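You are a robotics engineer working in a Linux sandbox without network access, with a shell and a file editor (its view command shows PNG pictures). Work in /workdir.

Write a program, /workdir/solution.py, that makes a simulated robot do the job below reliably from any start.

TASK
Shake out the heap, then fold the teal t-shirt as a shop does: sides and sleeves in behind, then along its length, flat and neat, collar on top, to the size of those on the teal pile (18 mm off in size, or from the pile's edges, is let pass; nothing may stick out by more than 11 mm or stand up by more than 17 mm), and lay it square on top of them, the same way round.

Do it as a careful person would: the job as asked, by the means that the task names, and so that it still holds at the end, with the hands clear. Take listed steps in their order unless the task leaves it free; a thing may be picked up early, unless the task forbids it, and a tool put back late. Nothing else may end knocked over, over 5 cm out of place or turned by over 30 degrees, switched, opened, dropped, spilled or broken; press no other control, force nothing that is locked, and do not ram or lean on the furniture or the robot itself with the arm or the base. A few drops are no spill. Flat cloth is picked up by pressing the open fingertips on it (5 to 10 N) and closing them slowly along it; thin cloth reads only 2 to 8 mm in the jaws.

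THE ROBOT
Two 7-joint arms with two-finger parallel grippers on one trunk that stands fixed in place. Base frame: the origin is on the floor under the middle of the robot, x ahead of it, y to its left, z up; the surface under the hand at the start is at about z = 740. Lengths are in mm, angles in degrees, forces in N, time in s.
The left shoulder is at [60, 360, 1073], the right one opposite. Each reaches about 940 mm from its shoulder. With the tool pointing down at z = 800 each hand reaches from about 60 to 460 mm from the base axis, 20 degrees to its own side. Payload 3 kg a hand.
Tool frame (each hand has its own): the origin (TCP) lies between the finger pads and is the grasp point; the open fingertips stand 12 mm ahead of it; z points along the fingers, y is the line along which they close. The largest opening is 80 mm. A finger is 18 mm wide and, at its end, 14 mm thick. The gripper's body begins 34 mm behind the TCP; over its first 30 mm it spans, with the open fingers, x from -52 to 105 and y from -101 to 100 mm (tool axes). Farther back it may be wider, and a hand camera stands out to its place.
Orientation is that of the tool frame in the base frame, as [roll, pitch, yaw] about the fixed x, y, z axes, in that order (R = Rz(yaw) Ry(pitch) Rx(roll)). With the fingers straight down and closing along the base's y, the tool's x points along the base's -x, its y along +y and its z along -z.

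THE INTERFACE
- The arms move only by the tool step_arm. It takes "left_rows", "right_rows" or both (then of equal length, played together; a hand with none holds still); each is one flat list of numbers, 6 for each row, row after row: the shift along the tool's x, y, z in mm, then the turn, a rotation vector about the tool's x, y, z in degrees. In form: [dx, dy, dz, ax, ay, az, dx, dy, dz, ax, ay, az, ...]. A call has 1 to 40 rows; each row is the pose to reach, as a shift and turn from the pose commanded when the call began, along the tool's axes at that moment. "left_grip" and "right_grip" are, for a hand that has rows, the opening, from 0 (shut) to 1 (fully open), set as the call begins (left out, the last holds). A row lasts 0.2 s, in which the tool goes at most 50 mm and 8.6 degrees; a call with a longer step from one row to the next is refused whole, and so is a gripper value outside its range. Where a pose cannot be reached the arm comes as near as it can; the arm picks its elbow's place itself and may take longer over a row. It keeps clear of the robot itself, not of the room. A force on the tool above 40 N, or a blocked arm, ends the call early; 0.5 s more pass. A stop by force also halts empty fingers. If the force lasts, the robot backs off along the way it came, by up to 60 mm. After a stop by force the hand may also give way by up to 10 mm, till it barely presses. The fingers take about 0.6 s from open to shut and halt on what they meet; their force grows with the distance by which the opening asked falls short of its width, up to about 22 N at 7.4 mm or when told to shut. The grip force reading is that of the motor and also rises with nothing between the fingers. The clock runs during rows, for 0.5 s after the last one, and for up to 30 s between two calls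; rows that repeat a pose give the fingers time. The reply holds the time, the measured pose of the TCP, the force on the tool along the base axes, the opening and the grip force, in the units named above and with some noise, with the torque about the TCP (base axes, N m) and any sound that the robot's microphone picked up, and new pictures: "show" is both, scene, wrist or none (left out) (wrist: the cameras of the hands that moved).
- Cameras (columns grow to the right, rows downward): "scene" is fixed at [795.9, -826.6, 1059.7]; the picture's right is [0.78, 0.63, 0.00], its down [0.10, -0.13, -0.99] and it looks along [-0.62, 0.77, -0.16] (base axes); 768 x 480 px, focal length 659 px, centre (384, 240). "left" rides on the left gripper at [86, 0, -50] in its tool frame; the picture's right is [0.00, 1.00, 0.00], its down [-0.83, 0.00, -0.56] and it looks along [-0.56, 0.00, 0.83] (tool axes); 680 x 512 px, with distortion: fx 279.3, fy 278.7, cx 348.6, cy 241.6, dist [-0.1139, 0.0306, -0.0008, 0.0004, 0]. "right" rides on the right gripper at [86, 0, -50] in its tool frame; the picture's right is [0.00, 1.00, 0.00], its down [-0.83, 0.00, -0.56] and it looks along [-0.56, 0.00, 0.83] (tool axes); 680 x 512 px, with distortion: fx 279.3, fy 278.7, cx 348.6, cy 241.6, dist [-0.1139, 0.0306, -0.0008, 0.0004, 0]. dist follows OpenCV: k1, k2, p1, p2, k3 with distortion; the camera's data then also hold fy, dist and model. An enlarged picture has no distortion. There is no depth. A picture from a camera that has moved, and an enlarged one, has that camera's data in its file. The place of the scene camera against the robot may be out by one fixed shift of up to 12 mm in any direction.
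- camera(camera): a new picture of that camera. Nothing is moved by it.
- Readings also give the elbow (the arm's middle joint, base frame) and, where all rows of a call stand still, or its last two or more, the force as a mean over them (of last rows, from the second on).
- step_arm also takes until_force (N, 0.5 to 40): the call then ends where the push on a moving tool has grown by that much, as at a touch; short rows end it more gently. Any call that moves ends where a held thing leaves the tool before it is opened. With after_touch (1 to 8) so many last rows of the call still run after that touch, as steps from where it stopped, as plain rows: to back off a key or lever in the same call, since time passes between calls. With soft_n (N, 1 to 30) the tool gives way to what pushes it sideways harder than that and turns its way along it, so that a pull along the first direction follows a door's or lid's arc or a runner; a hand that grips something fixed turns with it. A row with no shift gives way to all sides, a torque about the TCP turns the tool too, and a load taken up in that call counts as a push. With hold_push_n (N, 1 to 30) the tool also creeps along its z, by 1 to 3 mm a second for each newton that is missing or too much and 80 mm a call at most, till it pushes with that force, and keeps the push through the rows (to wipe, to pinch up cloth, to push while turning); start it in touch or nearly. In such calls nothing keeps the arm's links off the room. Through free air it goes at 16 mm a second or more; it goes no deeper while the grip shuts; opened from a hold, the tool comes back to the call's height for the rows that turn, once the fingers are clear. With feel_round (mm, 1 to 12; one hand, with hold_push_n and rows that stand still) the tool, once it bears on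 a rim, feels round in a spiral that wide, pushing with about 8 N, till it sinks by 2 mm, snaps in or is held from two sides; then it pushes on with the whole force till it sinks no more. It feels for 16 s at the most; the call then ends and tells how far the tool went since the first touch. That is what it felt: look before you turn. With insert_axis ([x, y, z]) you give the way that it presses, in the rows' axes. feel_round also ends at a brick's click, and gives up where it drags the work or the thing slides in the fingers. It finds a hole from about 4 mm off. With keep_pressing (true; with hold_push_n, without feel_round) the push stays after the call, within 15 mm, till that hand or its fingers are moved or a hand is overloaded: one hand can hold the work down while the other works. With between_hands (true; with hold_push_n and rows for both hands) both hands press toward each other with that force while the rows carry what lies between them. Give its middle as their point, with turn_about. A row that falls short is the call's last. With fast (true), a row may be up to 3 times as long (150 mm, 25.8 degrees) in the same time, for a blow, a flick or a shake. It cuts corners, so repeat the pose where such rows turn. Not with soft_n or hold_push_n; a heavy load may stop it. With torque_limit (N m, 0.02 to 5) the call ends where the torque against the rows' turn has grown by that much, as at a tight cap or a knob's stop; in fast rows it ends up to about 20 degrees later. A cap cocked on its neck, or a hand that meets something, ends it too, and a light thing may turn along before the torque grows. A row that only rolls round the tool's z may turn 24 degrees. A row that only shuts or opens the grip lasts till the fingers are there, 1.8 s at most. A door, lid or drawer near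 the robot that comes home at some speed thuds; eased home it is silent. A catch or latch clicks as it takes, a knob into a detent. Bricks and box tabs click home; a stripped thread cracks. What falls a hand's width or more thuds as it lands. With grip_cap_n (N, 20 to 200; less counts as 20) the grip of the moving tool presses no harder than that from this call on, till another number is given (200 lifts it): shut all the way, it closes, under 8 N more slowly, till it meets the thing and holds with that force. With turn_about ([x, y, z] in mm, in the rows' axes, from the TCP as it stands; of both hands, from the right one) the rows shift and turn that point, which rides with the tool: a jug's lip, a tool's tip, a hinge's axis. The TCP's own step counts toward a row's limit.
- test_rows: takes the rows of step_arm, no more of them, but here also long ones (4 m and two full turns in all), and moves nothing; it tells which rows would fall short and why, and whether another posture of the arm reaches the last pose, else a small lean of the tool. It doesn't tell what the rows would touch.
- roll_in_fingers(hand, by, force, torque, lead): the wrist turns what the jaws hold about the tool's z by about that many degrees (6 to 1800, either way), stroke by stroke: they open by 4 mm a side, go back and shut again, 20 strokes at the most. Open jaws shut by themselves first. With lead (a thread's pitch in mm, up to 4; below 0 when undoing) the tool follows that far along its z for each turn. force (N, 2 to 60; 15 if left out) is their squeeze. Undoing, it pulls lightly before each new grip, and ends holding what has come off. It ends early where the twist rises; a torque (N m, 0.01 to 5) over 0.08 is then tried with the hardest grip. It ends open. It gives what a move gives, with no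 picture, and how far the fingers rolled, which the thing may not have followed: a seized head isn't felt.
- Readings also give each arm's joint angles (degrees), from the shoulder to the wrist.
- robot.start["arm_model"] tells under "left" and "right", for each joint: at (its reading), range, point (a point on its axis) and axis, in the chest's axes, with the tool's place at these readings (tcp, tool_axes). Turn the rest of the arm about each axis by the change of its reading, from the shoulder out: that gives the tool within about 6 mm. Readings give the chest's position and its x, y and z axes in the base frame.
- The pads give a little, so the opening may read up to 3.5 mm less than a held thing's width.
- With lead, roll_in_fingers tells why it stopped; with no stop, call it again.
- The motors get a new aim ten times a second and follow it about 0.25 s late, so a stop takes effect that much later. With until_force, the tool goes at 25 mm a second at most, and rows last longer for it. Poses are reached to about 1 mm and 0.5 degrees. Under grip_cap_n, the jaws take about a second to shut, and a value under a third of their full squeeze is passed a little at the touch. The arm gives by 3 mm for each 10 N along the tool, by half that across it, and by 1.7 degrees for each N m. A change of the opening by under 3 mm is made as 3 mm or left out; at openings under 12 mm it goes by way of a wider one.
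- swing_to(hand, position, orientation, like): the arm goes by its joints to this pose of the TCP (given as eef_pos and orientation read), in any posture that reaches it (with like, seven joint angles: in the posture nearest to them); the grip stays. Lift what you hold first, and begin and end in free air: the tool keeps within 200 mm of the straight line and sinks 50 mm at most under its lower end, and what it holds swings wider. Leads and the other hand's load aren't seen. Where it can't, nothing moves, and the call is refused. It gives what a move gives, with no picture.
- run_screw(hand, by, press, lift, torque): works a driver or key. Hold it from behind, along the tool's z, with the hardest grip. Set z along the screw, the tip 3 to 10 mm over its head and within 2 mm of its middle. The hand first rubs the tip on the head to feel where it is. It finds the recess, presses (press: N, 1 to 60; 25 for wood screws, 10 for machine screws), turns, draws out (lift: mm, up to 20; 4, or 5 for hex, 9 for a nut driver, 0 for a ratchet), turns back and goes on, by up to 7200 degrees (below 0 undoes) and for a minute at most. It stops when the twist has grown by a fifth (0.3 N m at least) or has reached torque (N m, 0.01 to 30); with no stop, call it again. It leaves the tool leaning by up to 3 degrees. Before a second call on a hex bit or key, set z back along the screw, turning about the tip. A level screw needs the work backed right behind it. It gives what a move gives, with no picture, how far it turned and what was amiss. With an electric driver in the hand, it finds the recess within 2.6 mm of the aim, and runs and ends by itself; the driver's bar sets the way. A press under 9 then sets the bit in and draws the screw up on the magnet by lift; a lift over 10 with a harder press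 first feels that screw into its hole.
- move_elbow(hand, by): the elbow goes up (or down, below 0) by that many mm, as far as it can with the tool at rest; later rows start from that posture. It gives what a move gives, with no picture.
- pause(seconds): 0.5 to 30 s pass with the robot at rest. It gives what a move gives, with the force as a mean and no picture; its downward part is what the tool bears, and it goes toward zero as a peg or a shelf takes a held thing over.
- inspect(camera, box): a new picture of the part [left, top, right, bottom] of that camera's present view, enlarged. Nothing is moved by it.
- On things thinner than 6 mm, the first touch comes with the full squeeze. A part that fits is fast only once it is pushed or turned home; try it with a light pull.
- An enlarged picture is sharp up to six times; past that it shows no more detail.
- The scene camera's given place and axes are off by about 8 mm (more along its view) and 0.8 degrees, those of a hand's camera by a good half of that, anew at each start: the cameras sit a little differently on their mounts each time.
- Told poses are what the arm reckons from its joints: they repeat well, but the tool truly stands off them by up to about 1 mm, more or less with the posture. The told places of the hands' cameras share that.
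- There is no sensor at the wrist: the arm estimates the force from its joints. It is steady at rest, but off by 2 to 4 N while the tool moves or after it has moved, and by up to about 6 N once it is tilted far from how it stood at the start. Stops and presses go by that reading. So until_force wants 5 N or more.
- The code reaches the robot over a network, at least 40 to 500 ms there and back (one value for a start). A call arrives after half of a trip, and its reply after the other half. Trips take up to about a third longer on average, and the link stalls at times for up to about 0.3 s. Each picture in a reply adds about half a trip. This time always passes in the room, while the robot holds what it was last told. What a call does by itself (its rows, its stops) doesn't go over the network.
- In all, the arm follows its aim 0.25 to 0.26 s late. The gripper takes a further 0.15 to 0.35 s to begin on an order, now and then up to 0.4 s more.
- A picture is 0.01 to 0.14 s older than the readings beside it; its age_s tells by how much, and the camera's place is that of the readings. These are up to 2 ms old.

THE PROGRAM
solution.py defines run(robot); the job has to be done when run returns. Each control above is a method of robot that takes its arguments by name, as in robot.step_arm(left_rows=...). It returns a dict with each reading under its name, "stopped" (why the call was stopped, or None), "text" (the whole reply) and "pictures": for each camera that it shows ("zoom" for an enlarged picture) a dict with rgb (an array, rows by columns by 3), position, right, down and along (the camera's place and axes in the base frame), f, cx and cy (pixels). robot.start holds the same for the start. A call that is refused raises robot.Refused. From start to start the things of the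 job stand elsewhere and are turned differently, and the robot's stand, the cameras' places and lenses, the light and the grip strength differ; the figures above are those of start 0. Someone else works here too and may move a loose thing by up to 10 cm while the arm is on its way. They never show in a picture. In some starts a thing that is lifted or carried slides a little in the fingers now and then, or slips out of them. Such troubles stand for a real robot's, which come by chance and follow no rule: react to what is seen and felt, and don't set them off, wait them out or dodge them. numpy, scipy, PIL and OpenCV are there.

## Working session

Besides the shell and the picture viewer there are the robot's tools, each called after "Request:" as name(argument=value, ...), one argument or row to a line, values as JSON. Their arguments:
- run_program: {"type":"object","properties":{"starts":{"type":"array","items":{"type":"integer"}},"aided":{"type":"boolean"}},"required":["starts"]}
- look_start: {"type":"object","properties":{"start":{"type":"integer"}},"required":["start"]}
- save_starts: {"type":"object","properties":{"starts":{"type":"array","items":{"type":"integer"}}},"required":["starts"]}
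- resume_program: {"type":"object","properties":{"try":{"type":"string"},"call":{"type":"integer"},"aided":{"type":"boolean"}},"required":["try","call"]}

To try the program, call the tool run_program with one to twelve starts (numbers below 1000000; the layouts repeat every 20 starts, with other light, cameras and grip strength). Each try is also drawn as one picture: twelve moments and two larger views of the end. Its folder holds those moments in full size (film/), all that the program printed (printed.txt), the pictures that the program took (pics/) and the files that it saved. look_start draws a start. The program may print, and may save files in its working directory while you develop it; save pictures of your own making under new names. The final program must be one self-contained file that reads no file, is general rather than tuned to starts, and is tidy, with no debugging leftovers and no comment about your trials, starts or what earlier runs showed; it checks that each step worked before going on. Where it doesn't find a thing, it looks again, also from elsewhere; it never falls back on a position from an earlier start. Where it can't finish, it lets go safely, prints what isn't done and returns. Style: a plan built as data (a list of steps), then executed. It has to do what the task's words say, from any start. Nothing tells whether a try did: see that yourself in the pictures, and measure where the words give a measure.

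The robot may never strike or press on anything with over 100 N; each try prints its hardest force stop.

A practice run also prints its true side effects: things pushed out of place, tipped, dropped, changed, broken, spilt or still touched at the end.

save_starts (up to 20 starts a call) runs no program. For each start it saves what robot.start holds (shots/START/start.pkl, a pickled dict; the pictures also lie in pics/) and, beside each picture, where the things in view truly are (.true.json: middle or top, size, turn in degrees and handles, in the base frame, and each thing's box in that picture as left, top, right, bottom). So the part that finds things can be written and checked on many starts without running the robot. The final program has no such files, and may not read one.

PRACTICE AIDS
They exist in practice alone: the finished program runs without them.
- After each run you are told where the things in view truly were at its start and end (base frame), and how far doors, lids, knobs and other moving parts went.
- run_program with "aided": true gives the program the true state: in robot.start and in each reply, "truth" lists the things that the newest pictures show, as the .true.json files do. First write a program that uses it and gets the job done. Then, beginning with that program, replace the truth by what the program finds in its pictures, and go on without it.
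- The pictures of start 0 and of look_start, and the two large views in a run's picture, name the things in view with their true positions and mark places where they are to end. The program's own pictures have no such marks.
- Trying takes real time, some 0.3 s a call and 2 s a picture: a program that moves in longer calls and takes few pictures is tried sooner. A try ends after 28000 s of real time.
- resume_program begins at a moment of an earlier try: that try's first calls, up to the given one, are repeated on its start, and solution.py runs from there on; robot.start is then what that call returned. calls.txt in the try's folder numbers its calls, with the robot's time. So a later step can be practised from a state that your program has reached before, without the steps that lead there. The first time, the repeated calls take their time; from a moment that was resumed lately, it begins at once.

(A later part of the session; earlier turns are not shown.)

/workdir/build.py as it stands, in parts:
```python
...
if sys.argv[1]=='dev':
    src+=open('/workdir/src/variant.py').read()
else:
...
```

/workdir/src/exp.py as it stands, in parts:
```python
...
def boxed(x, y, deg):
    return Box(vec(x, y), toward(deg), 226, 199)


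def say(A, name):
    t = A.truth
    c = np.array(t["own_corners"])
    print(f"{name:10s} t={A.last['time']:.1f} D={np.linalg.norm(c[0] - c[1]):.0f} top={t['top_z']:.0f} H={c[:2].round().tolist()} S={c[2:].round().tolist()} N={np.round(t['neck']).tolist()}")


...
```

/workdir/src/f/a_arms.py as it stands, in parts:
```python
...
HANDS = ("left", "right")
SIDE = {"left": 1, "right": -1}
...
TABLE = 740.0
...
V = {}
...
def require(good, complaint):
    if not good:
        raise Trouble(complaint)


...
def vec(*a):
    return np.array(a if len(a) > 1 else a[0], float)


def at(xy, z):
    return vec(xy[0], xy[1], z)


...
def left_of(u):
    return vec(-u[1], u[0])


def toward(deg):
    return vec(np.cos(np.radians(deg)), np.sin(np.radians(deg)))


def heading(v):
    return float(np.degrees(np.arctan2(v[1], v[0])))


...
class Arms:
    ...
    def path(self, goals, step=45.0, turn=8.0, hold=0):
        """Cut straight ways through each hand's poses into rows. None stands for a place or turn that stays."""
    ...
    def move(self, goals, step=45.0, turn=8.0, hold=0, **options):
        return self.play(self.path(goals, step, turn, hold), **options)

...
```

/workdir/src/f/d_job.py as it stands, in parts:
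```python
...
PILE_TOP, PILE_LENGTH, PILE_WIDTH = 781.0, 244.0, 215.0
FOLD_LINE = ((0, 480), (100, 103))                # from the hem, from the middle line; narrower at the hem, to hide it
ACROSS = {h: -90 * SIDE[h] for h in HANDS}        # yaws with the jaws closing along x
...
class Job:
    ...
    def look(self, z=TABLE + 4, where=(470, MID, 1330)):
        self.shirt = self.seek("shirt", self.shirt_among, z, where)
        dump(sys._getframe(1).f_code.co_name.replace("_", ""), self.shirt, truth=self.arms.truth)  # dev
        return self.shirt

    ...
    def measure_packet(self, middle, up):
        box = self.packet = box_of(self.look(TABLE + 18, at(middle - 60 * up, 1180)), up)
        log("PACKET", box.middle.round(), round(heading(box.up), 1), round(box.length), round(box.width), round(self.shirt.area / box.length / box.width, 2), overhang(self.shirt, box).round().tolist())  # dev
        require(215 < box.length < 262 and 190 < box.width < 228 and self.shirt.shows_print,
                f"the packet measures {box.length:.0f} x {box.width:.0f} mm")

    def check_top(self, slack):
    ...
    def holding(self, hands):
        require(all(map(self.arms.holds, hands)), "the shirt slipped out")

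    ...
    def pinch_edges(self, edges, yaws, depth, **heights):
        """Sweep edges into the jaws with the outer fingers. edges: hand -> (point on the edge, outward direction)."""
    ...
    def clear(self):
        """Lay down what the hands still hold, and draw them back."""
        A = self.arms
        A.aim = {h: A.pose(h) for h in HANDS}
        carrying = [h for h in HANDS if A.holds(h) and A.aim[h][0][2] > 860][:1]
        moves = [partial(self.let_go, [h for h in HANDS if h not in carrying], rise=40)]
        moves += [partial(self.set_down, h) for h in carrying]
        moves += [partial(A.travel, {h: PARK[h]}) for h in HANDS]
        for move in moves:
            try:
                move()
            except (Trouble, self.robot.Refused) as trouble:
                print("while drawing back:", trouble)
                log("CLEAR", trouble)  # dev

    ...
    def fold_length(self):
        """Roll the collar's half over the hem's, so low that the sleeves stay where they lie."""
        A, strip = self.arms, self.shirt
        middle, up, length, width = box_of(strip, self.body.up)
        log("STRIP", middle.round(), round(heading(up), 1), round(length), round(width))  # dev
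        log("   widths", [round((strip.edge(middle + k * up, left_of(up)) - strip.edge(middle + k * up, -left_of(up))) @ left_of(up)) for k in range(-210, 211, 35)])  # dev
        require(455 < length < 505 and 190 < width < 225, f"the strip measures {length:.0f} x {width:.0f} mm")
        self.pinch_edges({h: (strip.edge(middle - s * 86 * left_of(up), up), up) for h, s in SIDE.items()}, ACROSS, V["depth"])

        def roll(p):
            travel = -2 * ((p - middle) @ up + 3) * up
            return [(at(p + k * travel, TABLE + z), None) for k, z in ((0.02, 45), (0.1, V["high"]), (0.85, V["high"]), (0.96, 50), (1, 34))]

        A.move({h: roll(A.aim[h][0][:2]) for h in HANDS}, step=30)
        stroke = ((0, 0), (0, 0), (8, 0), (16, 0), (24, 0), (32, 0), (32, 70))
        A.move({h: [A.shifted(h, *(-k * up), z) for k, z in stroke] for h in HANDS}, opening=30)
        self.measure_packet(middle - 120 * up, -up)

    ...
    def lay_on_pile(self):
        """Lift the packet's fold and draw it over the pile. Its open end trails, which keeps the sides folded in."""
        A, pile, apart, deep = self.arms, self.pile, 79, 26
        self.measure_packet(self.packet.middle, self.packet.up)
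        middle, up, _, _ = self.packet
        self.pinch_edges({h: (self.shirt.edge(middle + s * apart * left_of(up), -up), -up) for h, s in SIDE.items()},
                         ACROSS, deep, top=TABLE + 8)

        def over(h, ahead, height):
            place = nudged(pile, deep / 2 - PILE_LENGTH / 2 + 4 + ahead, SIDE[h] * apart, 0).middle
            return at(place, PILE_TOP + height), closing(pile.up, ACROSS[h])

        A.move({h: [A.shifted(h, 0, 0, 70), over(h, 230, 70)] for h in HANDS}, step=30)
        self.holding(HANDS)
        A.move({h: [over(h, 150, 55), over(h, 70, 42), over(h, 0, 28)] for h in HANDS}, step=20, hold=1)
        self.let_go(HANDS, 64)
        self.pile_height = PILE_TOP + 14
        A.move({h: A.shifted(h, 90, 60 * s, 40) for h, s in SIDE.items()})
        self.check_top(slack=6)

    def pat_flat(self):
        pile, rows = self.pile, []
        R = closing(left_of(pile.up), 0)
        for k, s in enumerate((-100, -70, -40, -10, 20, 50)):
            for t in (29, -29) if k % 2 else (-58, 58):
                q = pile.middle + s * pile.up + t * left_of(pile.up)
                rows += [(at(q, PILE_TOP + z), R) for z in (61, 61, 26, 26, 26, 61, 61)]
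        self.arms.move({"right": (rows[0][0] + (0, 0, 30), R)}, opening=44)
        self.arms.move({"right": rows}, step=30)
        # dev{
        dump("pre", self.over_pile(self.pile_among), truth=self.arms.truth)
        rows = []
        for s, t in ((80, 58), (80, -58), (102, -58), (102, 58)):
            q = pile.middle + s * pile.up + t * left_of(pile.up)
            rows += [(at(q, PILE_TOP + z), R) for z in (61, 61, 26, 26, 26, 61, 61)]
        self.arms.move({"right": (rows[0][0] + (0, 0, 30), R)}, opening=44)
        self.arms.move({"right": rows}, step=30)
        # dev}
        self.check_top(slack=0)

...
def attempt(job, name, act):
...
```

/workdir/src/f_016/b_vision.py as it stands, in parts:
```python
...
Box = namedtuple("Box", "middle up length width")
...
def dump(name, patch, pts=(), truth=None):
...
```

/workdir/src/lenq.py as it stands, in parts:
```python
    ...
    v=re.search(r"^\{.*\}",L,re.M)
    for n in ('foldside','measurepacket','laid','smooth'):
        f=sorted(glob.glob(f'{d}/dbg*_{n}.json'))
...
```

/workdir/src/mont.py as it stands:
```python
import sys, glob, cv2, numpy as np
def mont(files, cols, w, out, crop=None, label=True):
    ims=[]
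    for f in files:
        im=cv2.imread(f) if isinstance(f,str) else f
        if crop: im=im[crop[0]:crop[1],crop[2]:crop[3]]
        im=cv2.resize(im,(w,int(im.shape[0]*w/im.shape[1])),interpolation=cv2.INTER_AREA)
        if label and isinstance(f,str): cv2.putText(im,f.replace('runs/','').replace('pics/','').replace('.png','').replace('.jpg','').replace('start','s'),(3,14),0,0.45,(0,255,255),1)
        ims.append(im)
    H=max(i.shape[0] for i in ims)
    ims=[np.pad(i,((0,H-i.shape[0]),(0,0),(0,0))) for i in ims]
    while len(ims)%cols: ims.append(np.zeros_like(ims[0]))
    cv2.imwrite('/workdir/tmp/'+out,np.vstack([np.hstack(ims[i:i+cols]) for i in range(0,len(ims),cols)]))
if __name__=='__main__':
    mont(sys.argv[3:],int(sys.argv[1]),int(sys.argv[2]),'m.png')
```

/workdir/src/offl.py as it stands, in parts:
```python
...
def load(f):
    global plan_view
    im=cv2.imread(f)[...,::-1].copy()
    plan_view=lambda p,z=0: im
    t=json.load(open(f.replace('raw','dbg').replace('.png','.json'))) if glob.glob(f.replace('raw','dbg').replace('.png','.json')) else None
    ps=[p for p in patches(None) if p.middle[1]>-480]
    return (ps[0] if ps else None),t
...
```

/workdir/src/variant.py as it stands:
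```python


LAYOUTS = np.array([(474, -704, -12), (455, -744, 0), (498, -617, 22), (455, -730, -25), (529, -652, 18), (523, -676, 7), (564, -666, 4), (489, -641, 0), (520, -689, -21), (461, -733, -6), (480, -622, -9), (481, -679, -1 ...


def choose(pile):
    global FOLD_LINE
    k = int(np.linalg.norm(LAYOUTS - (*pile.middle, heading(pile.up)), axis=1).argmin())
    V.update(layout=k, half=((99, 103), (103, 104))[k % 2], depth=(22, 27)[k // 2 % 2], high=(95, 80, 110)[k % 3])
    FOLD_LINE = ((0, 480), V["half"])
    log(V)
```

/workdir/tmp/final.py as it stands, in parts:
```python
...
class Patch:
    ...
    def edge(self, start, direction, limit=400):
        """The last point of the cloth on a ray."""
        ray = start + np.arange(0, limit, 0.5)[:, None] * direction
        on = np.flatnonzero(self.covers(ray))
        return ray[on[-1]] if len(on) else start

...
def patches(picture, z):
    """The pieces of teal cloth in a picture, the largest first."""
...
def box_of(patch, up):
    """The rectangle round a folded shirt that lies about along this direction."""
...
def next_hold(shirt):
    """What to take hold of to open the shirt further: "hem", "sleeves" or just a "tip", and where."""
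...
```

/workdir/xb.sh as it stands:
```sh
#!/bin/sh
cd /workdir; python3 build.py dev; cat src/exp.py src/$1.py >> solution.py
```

```bash
cd /workdir; cat src/offl.py | head -40; cat > src/hem.py <<'EOF'
import sys,glob,json,cv2,numpy as np; sys.path.insert(0,'/workdir/src')
from mont import mont
run=sys.argv[1]; tiles=[]
for d in sorted(glob.glob(f'runs/{run}_start*'),key=lambda d:int(d.split('start')[1])):
    col=[]
    for f in (sorted(glob.glob(f'{d}/dbg*_layout.png'))[-1],sorted(glob.glob(f'{d}/dbg*_foldside.png'))[-1]):
        t=json.load(open(f.replace('.png','.json'))); o=np.array(t['own_corners']); c=o[:2,:2].mean(0)
        im=cv2.imread(f.replace('dbg','raw'))
        gx,gy=np.meshgrid(c[0]+np.arange(40,-100,-0.8),c[1]+np.arange(200,-200,-0.8),indexing='ij')
        v=cv2.remap(im,((700-gy)/2).astype('f4'),((950-gx)/2).astype('f4'),cv2.INTER_CUBIC)
        v=np.clip(v.astype('f4')*1.5,0,255).astype('u1')
        for q in t['own_corners']+t['corners']:
            cv2.drawMarker(v,(int((c[1]+200-q[1])/0.8),int((c[0]+40-q[0])/0.8)),(0,0,255) if q in t['own_corners'] else (255,255,255),0,7)
        cv2.putText(v,d[-3:],(3,14),0,0.5,(0,255,255),1); col.append(v)
    tiles.append(np.vstack(col))
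mont(tiles,4,500,'m.png')
EOF
python3 src/hem.py 021
```

```text
import sys,glob,re,json,time; sys.path.insert(0,'/workdir/src')
src=''.join(open(f'/workdir/src/{n}.py').read() for n in ('lib','vis','cal','fit','choose'))
exec(src)
from mont import mont
def load(f):
    global plan_view
    im=cv2.imread(f)[...,::-1].copy()
    plan_view=lambda p,z=0: im
    t=json.load(open(f.replace('raw','dbg').replace('.png','.json'))) if glob.glob(f.replace('raw','dbg').replace('.png','.json')) else None
    ps=[p for p in patches(None) if p.middle[1]>-480]
    return (ps[0] if ps else None),t
def tile(p,f,crop=(50,370,175,505)):
    im=p.image[...,::-1].copy()
    return im
def finish(im,f,extra=''):
    im=im[50:370,175:505].copy()
    cv2.putText(im,re.sub(r'.*runs/(\d+)_start(\d+)/raw(.*).png',r'\1 s\2 \3',f),(3,16),0,0.55,(0,255,255),2)
    cv2.putText(im,extra,(3,312),0,0.55,(0,255,255),2)
    return im
```

View /workdir/tmp/m.png

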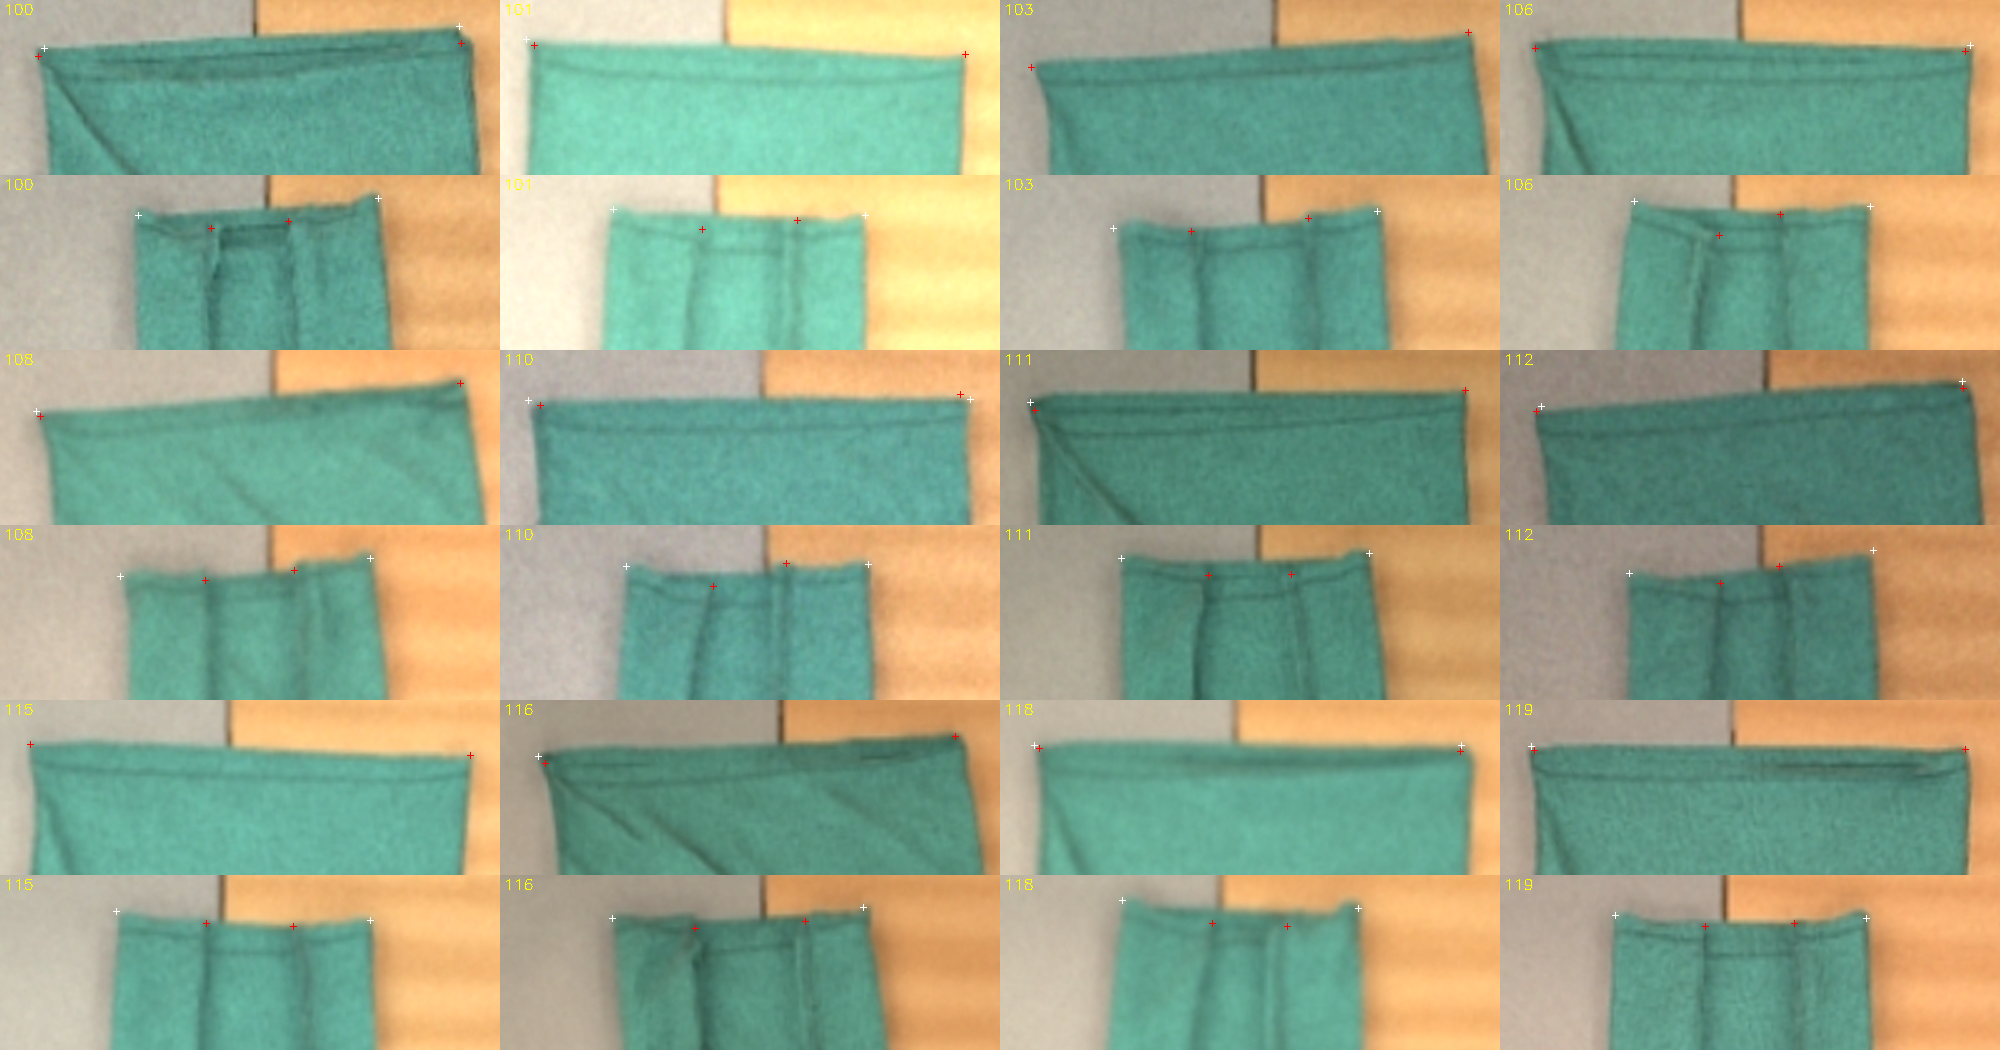

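```bash
cd /workdir; grep -n "FAILED" runs/021_start112/log.txt; awk '/FOLD left/{c++} c==1' runs/021_start112/log.txt | head -70 | cut -c1-230; ls runs/021_start112/dbg*foldside.png; grep -h "^FOLD" runs/021_start*/log.txt | cut -c1-200
```

```text
171:FAILED fold the other side in the fold is off its line
FOLD left [-2.0, -0.0, -0.0, 1.0, 1.0, -1.0, -1.0, -2.0, -2.0, -0.0, -0.0, -1.0, -1.0, -4.0, -4.0, -4.0, -5.0, -3.0, -3.0] 100
#60 fold_side:14  t=173.1 wall=1193 stop=None
   r p=[742.5, -157.6, 900.4] err=1.4/0.2 F=[-0.2, 1.0, 0.7] w=80.0 q=[17, 39, -1, 86, 1, 54, 16]
   l p=[460.4, 125.5, 869.4] err=0.9/0.2 F=[1.6, 1.7, -0.9] w=80.0 q=[14, 8, 16, 144, -4, 28, 34]
#61 pinch:5  t=176.1 wall=1200 stop=None
   r p=[742.5, -153.1, 762.2] err=1.8/0.2 F=[-0.6, -0.1, 1.2] w=21.6 q=[17, 54, -1, 83, 1, 43, 17]
   l p=[400.7, -226.3, 762.4] err=0.8/0.4 F=[1.2, 1.7, -1.0] w=21.4 q=[47, 49, 14, 94, -17, 39, 70]
#62 pinch:6  t=177.8 wall=1214 stop=None
   r p=[742.0, -153.5, 755.6] err=6.5/0.1 F=[-0.9, -0.5, 1.5] w=21.6 q=[17, 54, -1, 83, 1, 42, 16]
   l p=[401.4, -226.5, 756.1] err=6.2/0.3 F=[0.6, 2.1, 5.9] w=21.6 q=[48, 50, 14, 94, -17, 38, 70]
#63 pinch:13  t=179.6 wall=1229 stop=None
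   r p=[742.5, -142.5, 753.8] err=1.9/0.2 F=[-1.3, -1.2, 4.8] w=1.4 q=[18, 55, -1, 82, 1, 43, 17]
   l p=[401.7, -217.2, 756.0] err=1.7/0.5 F=[-0.4, -1.5, 5.9] w=2.5 q=[47, 49, 14, 96, -17, 37, 69]
#64 fold_side:26  t=183.9 wall=1265 stop=None
   r p=[743.9, -38.5, 775.8] err=1.8/0.2 F=[-1.0, 0.7, 1.3] w=0.0 q=[25, 60, 0, 68, 0, 52, 25]
   l p=[402.4, 25.4, 791.4] err=2.7/0.2 F=[0.6, 2.3, -0.7] w=2.3 q=[16, 24, 24, 139, -27, 21, 64]
#65 let_go:1  t=186.9 wall=1280 stop=None
   l p=[402.4, 25.6, 862.0] err=0.7/0.1 F=[-0.3, 1.6, -1.8] w=49.9 q=[9, 13, 33, 141, -14, 29, 54]
   r p=[742.7, -38.1, 845.6] err=1.1/0.1 F=[0.1, 0.1, 0.9] w=50.1 q=[25, 53, 0, 71, 0, 56, 25]
#66 fold_side:28  t=189.7 wall=1283 stop=None
   l p=[620.2, 329.8, 1029.9] err=0.3/0.4 F=[0.1, 1.2, -0.5] w=49.9 q=[-15, 5, 18, 119, -2, 57, 4]
#67 seek:3  t=193.5 wall=1286 stop=None
   r p=[469.6, 25.1, 1329.5] err=0.6/0.3 F=[-0.7, -1.7, 0.0] w=80.0 q=[33, 20, 8, 51, 9, 122, 45]
   l p=[630.2, 479.7, 1030.3] err=0.5/0.1 F=[0.5, 1.7, 0.5] w=79.8 q=[-24, 8, 12, 114, -2, 57, -40]
FOLD right [41.0, 38.0, 36.0, 35.0, 30.0, 28.0, 26.0, 24.0, 20.0, 18.0, 14.0, 14.0, 12.0, 10.0, 9.0, 8.0, 8.0, 6.0, 6.0] 141
FAILED fold the other side in the fold is off its line
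#69 let_go:1  t=196.5 wall=1291 stop=None
   l p=[630.9, 479.1, 1069.9] err=1.0/0.0 F=[0.6, 2.1, -1.2] w=79.8 q=[-24, 6, 12, 111, -2, 63, -41]
   r p=[470.2, 25.2, 1351.7] err=17.8/0.3 F=[-1.5, -0.4, 0.6] w=80.0 q=[35, 33, 8, 26, 10, 134, 48]
#70 let_go:1 SHORT t=197.4 wall=1291 stop=None
   l p=[630.8, 479.0, 1069.8] err=1.0/0.0 F=[0.7, 2.1, -1.0] w=79.8 q=[-24, 6, 12, 111, -2, 63, -41]
   r p=[469.7, 25.0, 1352.0] err=17.5/0.3 F=[-1.3, -1.0, 0.7] w=80.0 q=[35, 32, 9, 26, 9, 134, 48]
#71 let_go:1  t=198.5 wall=1294 stop=None
   l p=[629.8, 479.7, 1070.8] err=0.6/0.0 F=[-0.2, 0.9, -1.1] w=79.8 q=[-24, 6, 12, 111, -1, 63, -41]
   r p=[469.8, 24.0, 1354.1] err=15.4/0.4 F=[-0.7, 0.2, 0.0] w=80.0 q=[34, 32, 10, 27, 9, 133, 48]
#72 let_go:1 SHORT t=199.4 wall=1296 stop=None
   l p=[630.0, 480.5, 1070.9] err=1.0/0.0 F=[0.1, 0.7, -0.8] w=79.8 q=[-24, 6, 12, 111, -1, 63, -41]
   r p=[468.5, 24.3, 1353.5] err=16.1/0.4 F=[-1.3, 0.2, -0.5] w=80.0 q=[33, 30, 12, 30, 8, 132, 49]
CLEAR a hand did not get there
#73 clear:10  t=200.8 wall=1297 stop=None
   l p=[630.6, 479.8, 1029.0] err=1.2/0.1 F=[0.2, 1.8, -1.0] w=79.8 q=[-23, 8, 12, 114, -2, 57, -40]
#74 clear:10  t=205.2 wall=1302 stop=None
   r p=[627.4, -480.4, 1029.0] err=2.8/0.2 F=[-1.2, -0.4, 0.6] w=80.0 q=[-2, 8, -11, 115, 2, 57, -43]
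#75 seek:3  t=209.1 wall=1306 stop=None
   r p=[470.6, 24.7, 1330.6] err=0.9/0.4 F=[-0.9, -1.0, 0.0] w=80.0 q=[28, 21, 16, 50, 7, 122, 47]
   l p=[630.1, 480.0, 1029.8] err=0.2/0.1 F=[0.9, 1.2, -0.8] w=79.8 q=[-23, 8, 12, 114, -2, 57, -40]
STATE diagonal area 103924.0 w220-238 m67.5 L515 r92,111 False print False
   misfit 26
   next tip [[278.0, -34.0]]
#77 pinch:5  t=213.2 wall=1313 stop=None
   r p=[292.1, -31.0, 763.3] err=1.9/0.2 F=[-1.8, 0.2, 0.9] w=48.1 q=[39, 21, 10, 152, -25, 8, 66]
#78 pinch:6  t=215.0 wall=1325 stop=None
   r p=[292.6, -30.9, 757.3] err=5.5/0.3 F=[-2.7, -0.5, 1.0] w=48.1 q=[40, 22, 9, 152, -26, 7, 67]
#79 pinch:13  t=216.9 wall=1341 stop=None
   r p=[292.8, -30.6, 756.6] err=0.8/0.2 F=[-2.9, -0.6, 6.1] w=2.3 q=[40, 22, 9, 151, -26, 7, 67]
#80 take_tail:4  t=221.2 wall=1380 stop=None
   l p=[400.0, 479.5, 1150.9] err=1.0/0.2 F=[0.7, 0.9, -0.1] w=79.8 q=[-28, -36, 7, 141, 4, 75, -24]
   r p=[428.8, 49.4, 1350.7] err=1.5/0.2 F=[0.7, 0.3, -0.4] w=2.3 q=[25, 6, 26, 69, -3, 105, 50]
#81 shake:4  t=226.7 wall=1422 stop=None
   r p=[431.7, 49.8, 1348.4] err=3.2/0.1 F=[0.6, 0.4, -0.6] w=2.3 q=[24, 6, 27, 70, -3, 105, 50]
#82 take_tail:7  t=231.4 wall=1459 stop=None
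   r p=[478.2, -380.0, 790.2] err=1.8/0.1 F=[-0.8, 0.2, 1.3] w=2.3 q=[-3, 16, 0, 151, 0, 13, -3]
   l p=[479.6, 150.0, 1299.5] err=0.6/0.3 F=[0.9, 2.6, -0.8] w=79.8 q=[-17, -3, 38, 86, 9, 113, 24]
#84 pinch:5  t=235.3 wall=1490 stop=None
   l p=[493.9, 71.8, 762.5] err=1.3/0.2 F=[0.3, 1.1, 0.4] w=47.8 q=[22, 31, 10, 130, -14, 20, 116]
#85 pinch:6  t=237.0 wall=1504 stop=None
   l p=[493.9, 71.0, 755.3] err=7.0/0.1 F=[0.3, 1.4, 4.8] w=47.8 q=[22, 32, 9, 130, -15, 19, 116]
#86 pinch:13  t=240.1 wall=1530 stop=None
   l p=[494.1, 70.6, 755.3] err=1.0/0.4 F=[0.5, 1.5, 5.0] w=3.9 q=[23, 32, 9, 130, -15, 19, 116]
#87 let_go:1  t=243.2 wall=1562 stop=None
runs/021_start112/dbg05_foldside.png
runs/021_start112/dbg06_foldside.png
runs/021_start112/dbg22_foldside.png
runs/021_start112/dbg23_foldside.png
FOLD left [7.0, 7.0, 7.0, 6.0, 6.0, 6.0, 7.0, 5.0, 5.0, 6.0, 4.0, 5.0, 3.0, 4.0, 2.0, 3.0, 4.0, 3.0, 3.0] 108
FOLD right [-10.0, -8.0, -7.0, -8.0, -6.0, -5.0, -6.0, -4.0, -5.0, -4.0, -4.0, -5.0, -6.0, -5.0, -6.0, -4.0, -5.0, -6.0, -6.0] 98
FOLD left [-1.0, 1.0, 0.0, 2.0, 1.0, 1.0, 2.0, 2.0, 1.0, 1.0, 1.0, 1.0, -1.0, -2.0, -2.0, -0.0, -1.0, 1.0, 0.0] 105
FOLD right [-2.0, -2.0, -1.0, -1.0, -0.0, -2.0, -1.0, -1.0, -0.0, 0.0, 0.0, 0.0, -1.0, -2.0, -2.0, -1.0, -3.0, -4.0, -8.0] 104
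FOLD left [-1.0, 0.0, -0.0, -1.0, 0.0, 2.0, 3.0, 4.0, 6.0, 5.0, 7.0, 6.0, 5.0, 4.0, 4.0, 5.0, 5.0, 6.0, 7.0] 111
FOLD right [1.0, 1.0, 2.0, 1.0, 1.0, -0.0, 0.0, -1.0, -2.0, -2.0, -4.0, -3.0, -4.0, -4.0, -5.0, -7.0, -6.0, -7.0, -9.0] 105
FOLD left [3.0, 4.0, 5.0, 5.0, 6.0, 7.0, 9.0, 9.0, 11.0, 11.0, 12.0, 13.0, 12.0, 12.0, 13.0, 14.0, 14.0, 15.0, 14.0, 12.0] 117
FOLD right [-10.0, -7.0, -7.0, -7.0, -6.0, -6.0, -6.0, -6.0, -7.0, -7.0, -6.0, -6.0, -7.0, -7.0, -9.0, -8.0, -10.0, -10.0, -9.0, -9.0] 95
FOLD left [2.0, 3.0, 3.0, 4.0, 5.0, 4.0, 4.0, 3.0, 4.0, 3.0, 4.0, 2.0, 3.0, 1.0, 2.0, 5.0, 5.0, 4.0, 5.0] 109
FOLD right [-5.0, -4.0, -1.0, -2.0, -1.0, -2.0, -3.0, -2.0, -4.0, -4.0, -6.0, -6.0, -6.0, -7.0, -6.0, -7.0, -8.0, -9.0, -10.0] 98
FOLD left [7.0, 8.0, 7.0, 9.0, 8.0, 7.0, 6.0, 7.0, 7.0, 6.0, 5.0, 5.0, 4.0, 3.0, 3.0, 4.0, 4.0, 5.0, 6.0] 108
FOLD right [-10.0, -8.0, -7.0, -6.0, -6.0, -6.0, -5.0, -5.0, -5.0, -6.0, -5.0, -6.0, -7.0, -7.0, -9.0, -10.0, -10.0, -11.0, -11.0] 96
FOLD left [2.0, 2.0, 3.0, 3.0, 4.0, 4.0, 3.0, 3.0, 4.0, 2.0, 3.0, 1.0, 1.0, -0.0, -2.0, -1.0, -3.0, -2.0, -2.0, -3.0] 107
FOLD right [-10.0, -7.0, -6.0, -4.0, -3.0, -1.0, -2.0, -0.0, 1.0, 3.0, 2.0, 3.0, 3.0, 2.0, 2.0, 3.0, 5.0, 2.0, 8.0, 9.0] 112
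FOLD left [-2.0, -0.0, -0.0, 1.0, 1.0, -1.0, -1.0, -2.0, -2.0, -0.0, -0.0, -1.0, -1.0, -4.0, -4.0, -4.0, -5.0, -3.0, -3.0] 100
FOLD right [41.0, 38.0, 36.0, 35.0, 30.0, 28.0, 26.0, 24.0, 20.0, 18.0, 14.0, 14.0, 12.0, 10.0, 9.0, 8.0, 8.0, 6.0, 6.0] 141
FOLD left [-2.0, -2.0, -1.0, 0.0, 0.0, -1.0, -0.0, -2.0, -1.0, -2.0, -4.0, -5.0, -5.0, -4.0, -3.0, -5.0, -4.0, -4.0, -3.0] 100
FOLD right [-5.0, -4.0, -3.0, -4.0, -5.0, -6.0, -5.0, -5.0, -5.0, -6.0, -6.0, -6.0, -6.0, -8.0, -8.0, -9.0, -8.0, -9.0, -12.0] 96
FOLD left [0.0, -0.0, 1.0, 0.0, 2.0, 1.0, 3.0, 2.0, 2.0, 1.0, 0.0, -0.0, -1.0, -1.0, -2.0, -3.0, -1.0, -2.0, -2.0] 105
FOLD right [-3.0, -2.0, 0.0, 1.0, 3.0, 4.0, 4.0, 3.0, 3.0, 4.0, 4.0, 4.0, 3.0, 4.0, 4.0, 3.0, 3.0, -2.0, -6.0] 108
FOLD left [1.0, 3.0, 2.0, 1.0, 1.0, -0.0, -1.0, -1.0, -2.0, -1.0, -1.0, -2.0, -4.0, -3.0, -4.0, -5.0, -3.0, -4.0, -7.0] 102
FOLD right [0.0, 3.0, 3.0, 5.0, 6.0, 6.0, 6.0, 7.0, 7.0, 5.0, 6.0, 6.0, 4.0, 5.0, 5.0, 6.0, 4.0, 2.0, 5.0] 108
FOLD left [2.0, 3.0, 4.0, 6.0, 7.0, 6.0, 6.0, 7.0, 6.0, 5.0, 4.0, 4.0, 5.0, 4.0, 3.0, 5.0, 4.0, 5.0, 3.0] 107
FOLD right [-5.0, -4.0, -2.0, -2.0, -2.0, -1.0, -1.0, 0.0, -2.0, -1.0, -1.0, -2.0, -2.0, -4.0, -3.0, -5.0, -4.0, -6.0, -6.0] 100
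FOLD left [0.0, 0.0, 2.0, 2.0, 2.0, 2.0, 2.0, 2.0, 2.0, 2.0, 2.0, -0.0, -0.0, -2.0, -2.0, -2.0, -2.0, -2.0, 0.0] 105
FOLD right [-5.0, -3.0, -3.0, -3.0, -3.0, -3.0, -3.0, -3.0, -3.0, -3.0, -3.0, -4.0, -4.0, -4.0, -3.0, -4.0, -4.0, -2.0, -2.0] 101
```

```bash
cd /workdir; cat > src/pinkq.py <<'EOF'
"""Print's place against the packet's far end, with the true gap between neck and far corners."""
import sys,glob,json,re,cv2,numpy as np
exec(''.join(open(f).read() for f in sorted(glob.glob('/workdir/src/f/[abc]*.py'))))
log=lambda *a:None
run=sys.argv[1]
for d in sorted(glob.glob(f'runs/{run}_start*'),key=lambda d:int(d.split('start')[1])):
    s=d[5:]
    for n in ('measurepacket','smooth'):
        f=sorted(glob.glob(f'{d}/raw*_{n}.png'))
        if not f: continue
        f=f[-1]; t=json.load(open(f.replace('raw','dbg').replace('.png','.json')))
        im=cv2.imread(f)[...,::-1].copy(); plan_view=lambda p,z: im
        p=min(patches(None,0),key=lambda p:np.linalg.norm(p.middle-t['centre'][:2]))
        b=box_of(p,(1,0)); c=np.sort(np.array(t['corners'])[:,:2]@b.up)
        end=b.middle@b.up+b.length/2; N=np.array(t['neck'][:2])@b.up; pk=p.pink.mean(0)@b.up
        s+=f" | {n[:5]} far-N {c[2:].mean()-N:4.0f} end-pink {end-pk:4.0f} N-pink {N-pk:4.0f} end-far {end-c[2:].mean():3.0f} L {b.length:.0f} side {(p.pink.mean(0)-b.middle)@left_of(b.up):3.0f} pinkA {len(p.pink)*4}"
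    print(s)
EOF
python3 src/pinkq.py 021
```

```text
021_start100 | measu far-N   29 end-pink  136 N-pink  115 end-far  -7 L 234 side  -4 pinkA 2128 | smoot far-N   44 end-pink  153 N-pink  115 end-far  -5 L 249 side  -5 pinkA 2124
021_start101 | measu far-N   30 end-pink  136 N-pink  114 end-far  -8 L 236 side  10 pinkA 2092 | smoot far-N   43 end-pink  151 N-pink  114 end-far  -7 L 249 side   9 pinkA 2020
021_start103 | measu far-N   26 end-pink  132 N-pink  108 end-far  -2 L 237 side  -3 pinkA 2280 | smoot far-N   42 end-pink  149 N-pink  111 end-far  -4 L 250 side  -3 pinkA 2204
021_start106 | measu far-N   16 end-pink  132 N-pink  119 end-far  -3 L 238 side  -7 pinkA 2124 | smoot far-N   26 end-pink  143 N-pink  123 end-far  -6 L 241 side  -8 pinkA 2040
021_start108 | measu far-N   11 end-pink  119 N-pink  111 end-far  -3 L 228 side  -3 pinkA 2132 | smoot far-N   22 end-pink  131 N-pink  113 end-far  -4 L 237 side  -1 pinkA 2168
021_start110 | measu far-N   19 end-pink  125 N-pink  113 end-far  -6 L 229 side  -3 pinkA 2024 | smoot far-N   28 end-pink  133 N-pink  112 end-far  -7 L 245 side  -5 pinkA 2176
021_start111 | measu far-N   12 end-pink  135 N-pink  128 end-far  -5 L 237 side  10 pinkA 1828 | smoot far-N   26 end-pink  144 N-pink  128 end-far -11 L 242 side  12 pinkA 1920
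021_start112 | measu far-N   25 end-pink  127 N-pink  107 end-far  -6 L 233 side  -3 pinkA 2264 | smoot far-N   31 end-pink  133 N-pink  113 end-far -10 L 242 side  -6 pinkA 2256
021_start115 | measu far-N   26 end-pink  136 N-pink  113 end-far  -3 L 238 side  14 pinkA 2024 | smoot far-N   37 end-pink  154 N-pink  122 end-far  -5 L 250 side  14 pinkA 1976
021_start116 | measu far-N   43 end-pink  158 N-pink  118 end-far  -2 L 247 side  11 pinkA 2040 | smoot far-N   64 end-pink  182 N-pink  122 end-far  -4 L 261 side  10 pinkA 1992
021_start118 | measu far-N   25 end-pink  141 N-pink  123 end-far  -7 L 237 side  -5 pinkA 1700 | smoot far-N   39 end-pink  155 N-pink  123 end-far  -7 L 247 side  -2 pinkA 1884
021_start119 | measu far-N   57 end-pink  128 N-pink   77 end-far  -6 L 234 side   4 pinkA 2016 | smoot far-N   32 end-pink  143 N-pink  115 end-far  -5 L 244 side   9 pinkA 2144
```

```bash
cd /workdir; cp -r src/f src/f_021; python3 - <<'EOF'
p='src/f/d_job.py'; s=open(p).read()
def rep(a,b):
    global s
    assert s.count(a)==1,(s.count(a),a)
    s=s.replace(a,b)
rep("FOLD_LINE = ((0, 480), (100, 103)) ","FOLD_LINE = ((0, 480), (99, 103))  ")
rep('''        require(215 < box.length < 262 and 190 < box.width < 228 and self.shirt.shows_print,
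                f"the packet measures {box.length:.0f} x {box.width:.0f} mm")
''','''        require(212 < box.length < 246 and 192 < box.width < 226,
                f"the packet measures {box.length:.0f} x {box.width:.0f} mm")
        require(self.shirt.shows_print and (self.shirt.pink.mean(0) - box.middle) @ box.up > box.length / 2 - 148,
                "the collar does not reach the packet's end")
''')
rep('''        moves = [partial(self.let_go, [h for h in HANDS if h not in carrying], rise=40)]
''','''        moves = [partial(self.let_go, [h for h in HANDS if h not in carrying], rise=0)]
''')
rep('''        self.pinch_edges({h: (strip.edge(middle - s * 86 * left_of(up), up), up) for h, s in SIDE.items()}, ACROSS, V["depth"])

        def roll(p):
            travel = -2 * ((p - middle) @ up + 3) * up
            return [(at(p + k * travel, TABLE + z), None) for k, z in ((0.02, 45), (0.1, V["high"]), (0.85, V["high"]), (0.96, 50), (1, 34))]

        A.move({h: roll(A.aim[h][0][:2]) for h in HANDS}, step=30)
''','''        shoulders = {h: strip.edge(middle - s * 86 * left_of(up), up) for h, s in SIDE.items()}
        self.pinch_edges({h: (q, up) for h, q in shoulders.items()}, ACROSS, 27)

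        def roll(h):
            """To the hand's mirror image, and further by a share of the cloth that is bunched in its jaws."""
            p = A.aim[h][0][:2]
            travel = 2 * (p - middle) @ up + V["extra"] * (shoulders[h] - p) @ up
            heights = ((0.02, 45), (V["high"] / 950, V["high"]), (0.85, V["high"]), (0.96, 50), (1, 34))
            return [(at(p - share * travel * up, TABLE + z), None) for share, z in heights]

        A.move({h: roll(h) for h in HANDS}, step=30)
''')
rep('''        """Lift the packet's fold and draw it over the pile. Its open end trails, which keeps the sides folded in."""
        A, pile, apart, deep = self.arms, self.pile, 79, 26
        self.measure_packet(self.packet.middle, self.packet.up)
        middle, up, _, _ = self.packet
''','''        """Lift the packet's fold and draw it over the pile.

        Its open end trails, which keeps the sides folded in; the rest hangs, so that it does not tug at the pile."""
        A, pile, apart, deep = self.arms, self.pile, 79, 25
        self.measure_packet(self.packet.middle, self.packet.up)
        middle, up, length, _ = self.packet
''')
rep("deep / 2 - PILE_LENGTH / 2 + 4 + ahead","(deep - length) / 2 - 5 + ahead")
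rep('''over(h, 230, 70)] for h in HANDS}, step=30)
        self.holding(HANDS)
        A.move({h: [over(h, 150, 55), over(h, 70, 42), over(h, 0, 28)] for h in HANDS}, step=20, hold=1)
''','''over(h, 240, 110)] for h in HANDS}, step=30)
        self.holding(HANDS)
        way = ((160, 135), (115, 125), (70, 90), (35, 55), (0, 28))
        A.move({h: [over(h, *point) for point in way] for h in HANDS}, step=20, hold=1)
''')
a=s.index("        # dev{\n        dump(\"pre\""); b=s.index("        # dev}\n",a)+len("        # dev}\n")
s=s[:a]+s[b:]
rep("(-100, -70, -40, -10, 20, 50)):","(-100, -70, -40, -10, 20, 50, 78, 102)):")
rep("(61, 61, 26, 26, 26, 61, 61)","(61, 61, 24, 24, 24, 61, 61)")
open(p,'w').write(s)
p='src/variant.py'; s=open(p).read()
a=s.index("    global FOLD_LINE")
s=s[:a]+'''    k = int(np.linalg.norm(LAYOUTS - (*pile.middle, heading(pile.up)), axis=1).argmin())
    n = [2, 4, 5, 7, 9, 10, 11, 12, 13, 14, 16, 17].index(k) if k in (2, 4, 5, 7, 9, 10, 11, 12, 13, 14, 16, 17) else k
    V.update(layout=k, extra=(0.35, 0.55)[n % 2], high=(110, 125, 140)[n % 3])
    log(V)
'''
open(p,'w').write(s)
EOF
cat > src/x5.py <<'EOF'


def run(robot):
    job = Job(robot)
    A = job.arms
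    m = [-1.5, -1.26, 8.46, -0.24, 0.15, 0.18, 1.18, 0.51, -7.39, -0.17, -0.12, 0.09]
    job.mounts = dict(zip(HANDS, vec(m).reshape(2, 6)))
    job.pile, job.home = boxed(394, 54.9, 0.1), boxed(481.5, -621.1, -9.4)
    job.packet = Box(vec(661, 46), toward(-2), 229, 204)
    print(attempt(job, "lay", Job.lay_on_pile))
    say(A, "laid"); print(A.boxes)
    job.clear()
    print(attempt(job, "room", Job.make_room))
    print(A.boxes)
    shirt = job.look()
    say(A, "after")
    print(next_hold(shirt))
EOF
./xb.sh x5
```

```text
(no output)
```

Request:
resume_program(
  try="runs/021_start110",
  call=112,
  aided=true,
)

```text
start 110: the program ran to its end; ended at 435 s after 40 calls; force stops 0; side effects: none; picture: runs/027_start110/film.png
truly, at the start (base frame, mm): teal t-shirt middle [497.0, -275.0, 775.0], its own corners (two of the hem, then the upper outer ends) [[416.0, -270.0, 742.0], [492.0, -252.0, 741.0], [514.0, -373.0, 741.0], [436.0, -202.0, 743.0]], the middle of its top edge [588.0, -328.0, 741.0], 17% lying open; folded teal t-shirt middle [480.0, -622.0, 771.0], turned -99.0 degrees; folded teal t-shirt middle [489.0, -626.0, 750.0], turned -101.0 degrees
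truly, at the end (base frame, mm): teal t-shirt middle [448.0, 509.0, 768.0], its own corners (two of the hem, then the upper outer ends) [[465.0, 479.0, 742.0], [379.0, 455.0, 742.0], [489.0, 457.0, 749.0], [510.0, 476.0, 749.0]], the middle of its top edge [520.0, 578.0, 748.0], 19% lying open; icing leaflet middle [937.0, 397.0, 873.0], turned -90.0 degrees
True
laid       t=339.0 D=53 top=817 H=[[497.0, 83.0, 790.0], [509.0, 32.0, 795.0]] S=[[375.0, 90.0, 791.0], [407.0, 35.0, 793.0]] N=[484.0, 46.0, 789.0]
[([395.0, 55.0, 771.0], 0.0, 0), ([402.0, 49.0, 750.0], -3.0, 0)]
True
[([483.0, -616.0, 771.0], -9.0, 0), ([488.0, -631.0, 750.0], -11.0, 0)]
after      t=434.9 D=89 top=822 H=[[465.0, 479.0, 742.0], [379.0, 455.0, 742.0]] S=[[489.0, 457.0, 749.0], [510.0, 476.0, 749.0]] N=[520.0, 578.0, 748.0]
('tip', [array([308., 494.])])
```

View /workdir/runs/027_start110/film.png

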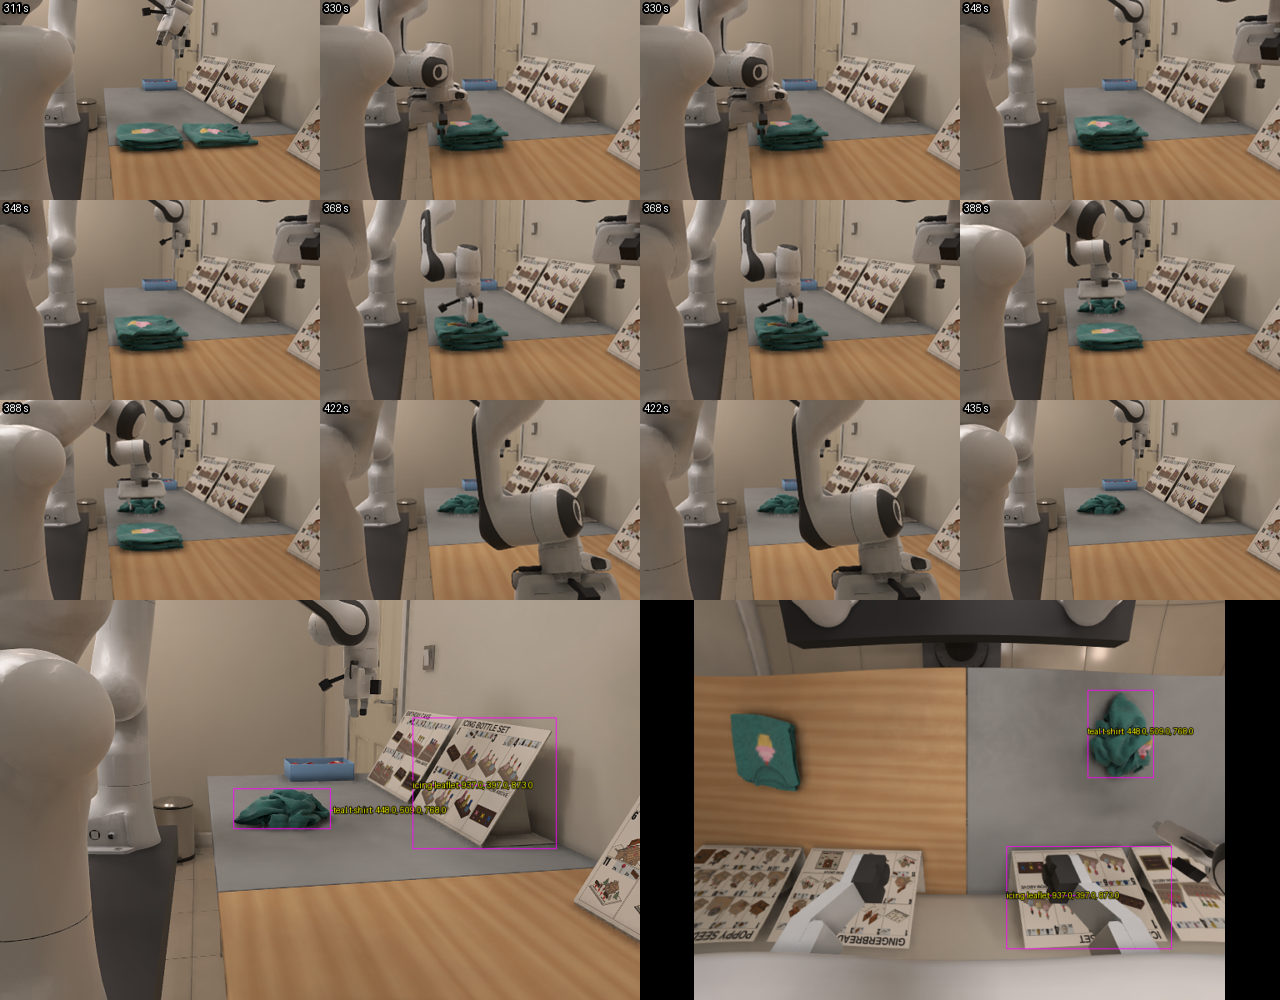

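```bash
cd /workdir; grep -v "^   [lr] " runs/027_start110/log.txt | cut -c1-170; python3 src/mont.py 2 900 runs/027_start110/dbg*room.png runs/027_start110/dbg*_run.png
```

```text
#2 seek:3  t=315.2 wall=2 stop=None
PACKET [660.  46.] -2.1 229 204 0.98 [1.0, 1.0, 2.0, 2.0]
#4 pinch:5  t=320.1 wall=11 stop=None
#5 pinch:6  t=321.7 wall=18 stop=None
#6 pinch:13  t=323.4 wall=27 stop=None
#7 lay_on_pile:14  t=325.9 wall=41 stop=None
#8 lay_on_pile:17  t=330.2 wall=68 stop=None
#9 let_go:1  t=333.5 wall=88 stop=None
#10 lay_on_pile:20  t=334.9 wall=89 stop=None
#11 seek:3  t=339.0 wall=92 stop=None
   as_pile [393.2  56.5] 1.7 239 213 0.98
OUTLINE laid [-2.1, 5.5, -1.9, -0.5] [([395.0, 55.0, 771.0], 0.0, 0), ([402.0, 49.0, 750.0], -3.0, 0)]
#13 let_go:1  t=341.3 wall=94 stop=None
#14 clear:10  t=342.5 wall=95 stop=None
#15 clear:10  t=346.2 wall=97 stop=None
#16 clear:10 SWING t=348.1 wall=99 stop=None
#17 seek:3  t=351.8 wall=101 stop=None
#19 make_room:9  t=355.5 wall=104 stop=None
#20 pinch:5  t=359.2 wall=108 stop=None
#21 pinch:6  t=360.8 wall=117 stop=None
#22 pinch:13  t=366.5 wall=151 stop=None
#23 set_down:3  t=367.7 wall=158 stop=None
#24 set_down:4  t=374.5 wall=193 stop=None
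#25 let_go:1  t=377.7 wall=208 stop=None
#26 seek:3  t=381.2 wall=212 stop=None
#28 seek:3  t=383.9 wall=215 stop=None
   as_pile [394.  55.] 0.1 227 201 0.95
PILE [394.  55.] 0.1 [([395.0, 55.0, 771.0], 0.0, 0), ([402.0, 49.0, 750.0], -3.0, 0)]
#30 slide_pile:12  t=388.2 wall=218 stop=None
#31 slide_pile:13  t=391.9 wall=221 stop=None
#32 slide_pile:15  t=407.0 wall=244 stop=None
#33 slide_pile:15  t=422.0 wall=267 stop=None
#34 slide_pile:22  t=422.9 wall=268 stop=None
#35 seek:3  t=427.3 wall=271 stop=None
   as_pile [ 483.3 -615.4] -9.5 225 200 0.95
PILE [ 483.3 -615.4] -9.5 [([483.0, -616.0, 771.0], -9.0, 0), ([488.0, -631.0, 750.0], -11.0, 0)]
HOME [ 482. -621.] -9.4
#37 seek:3  t=428.8 wall=273 stop=None
OUTLINE done [] [([483.0, -616.0, 771.0], -9.0, 0), ([488.0, -631.0, 750.0], -11.0, 0)]
#39 seek:3  t=433.4 wall=276 stop=None
#40 seek:3 SWING t=434.9 wall=277 stop=None
   misfit 404
```

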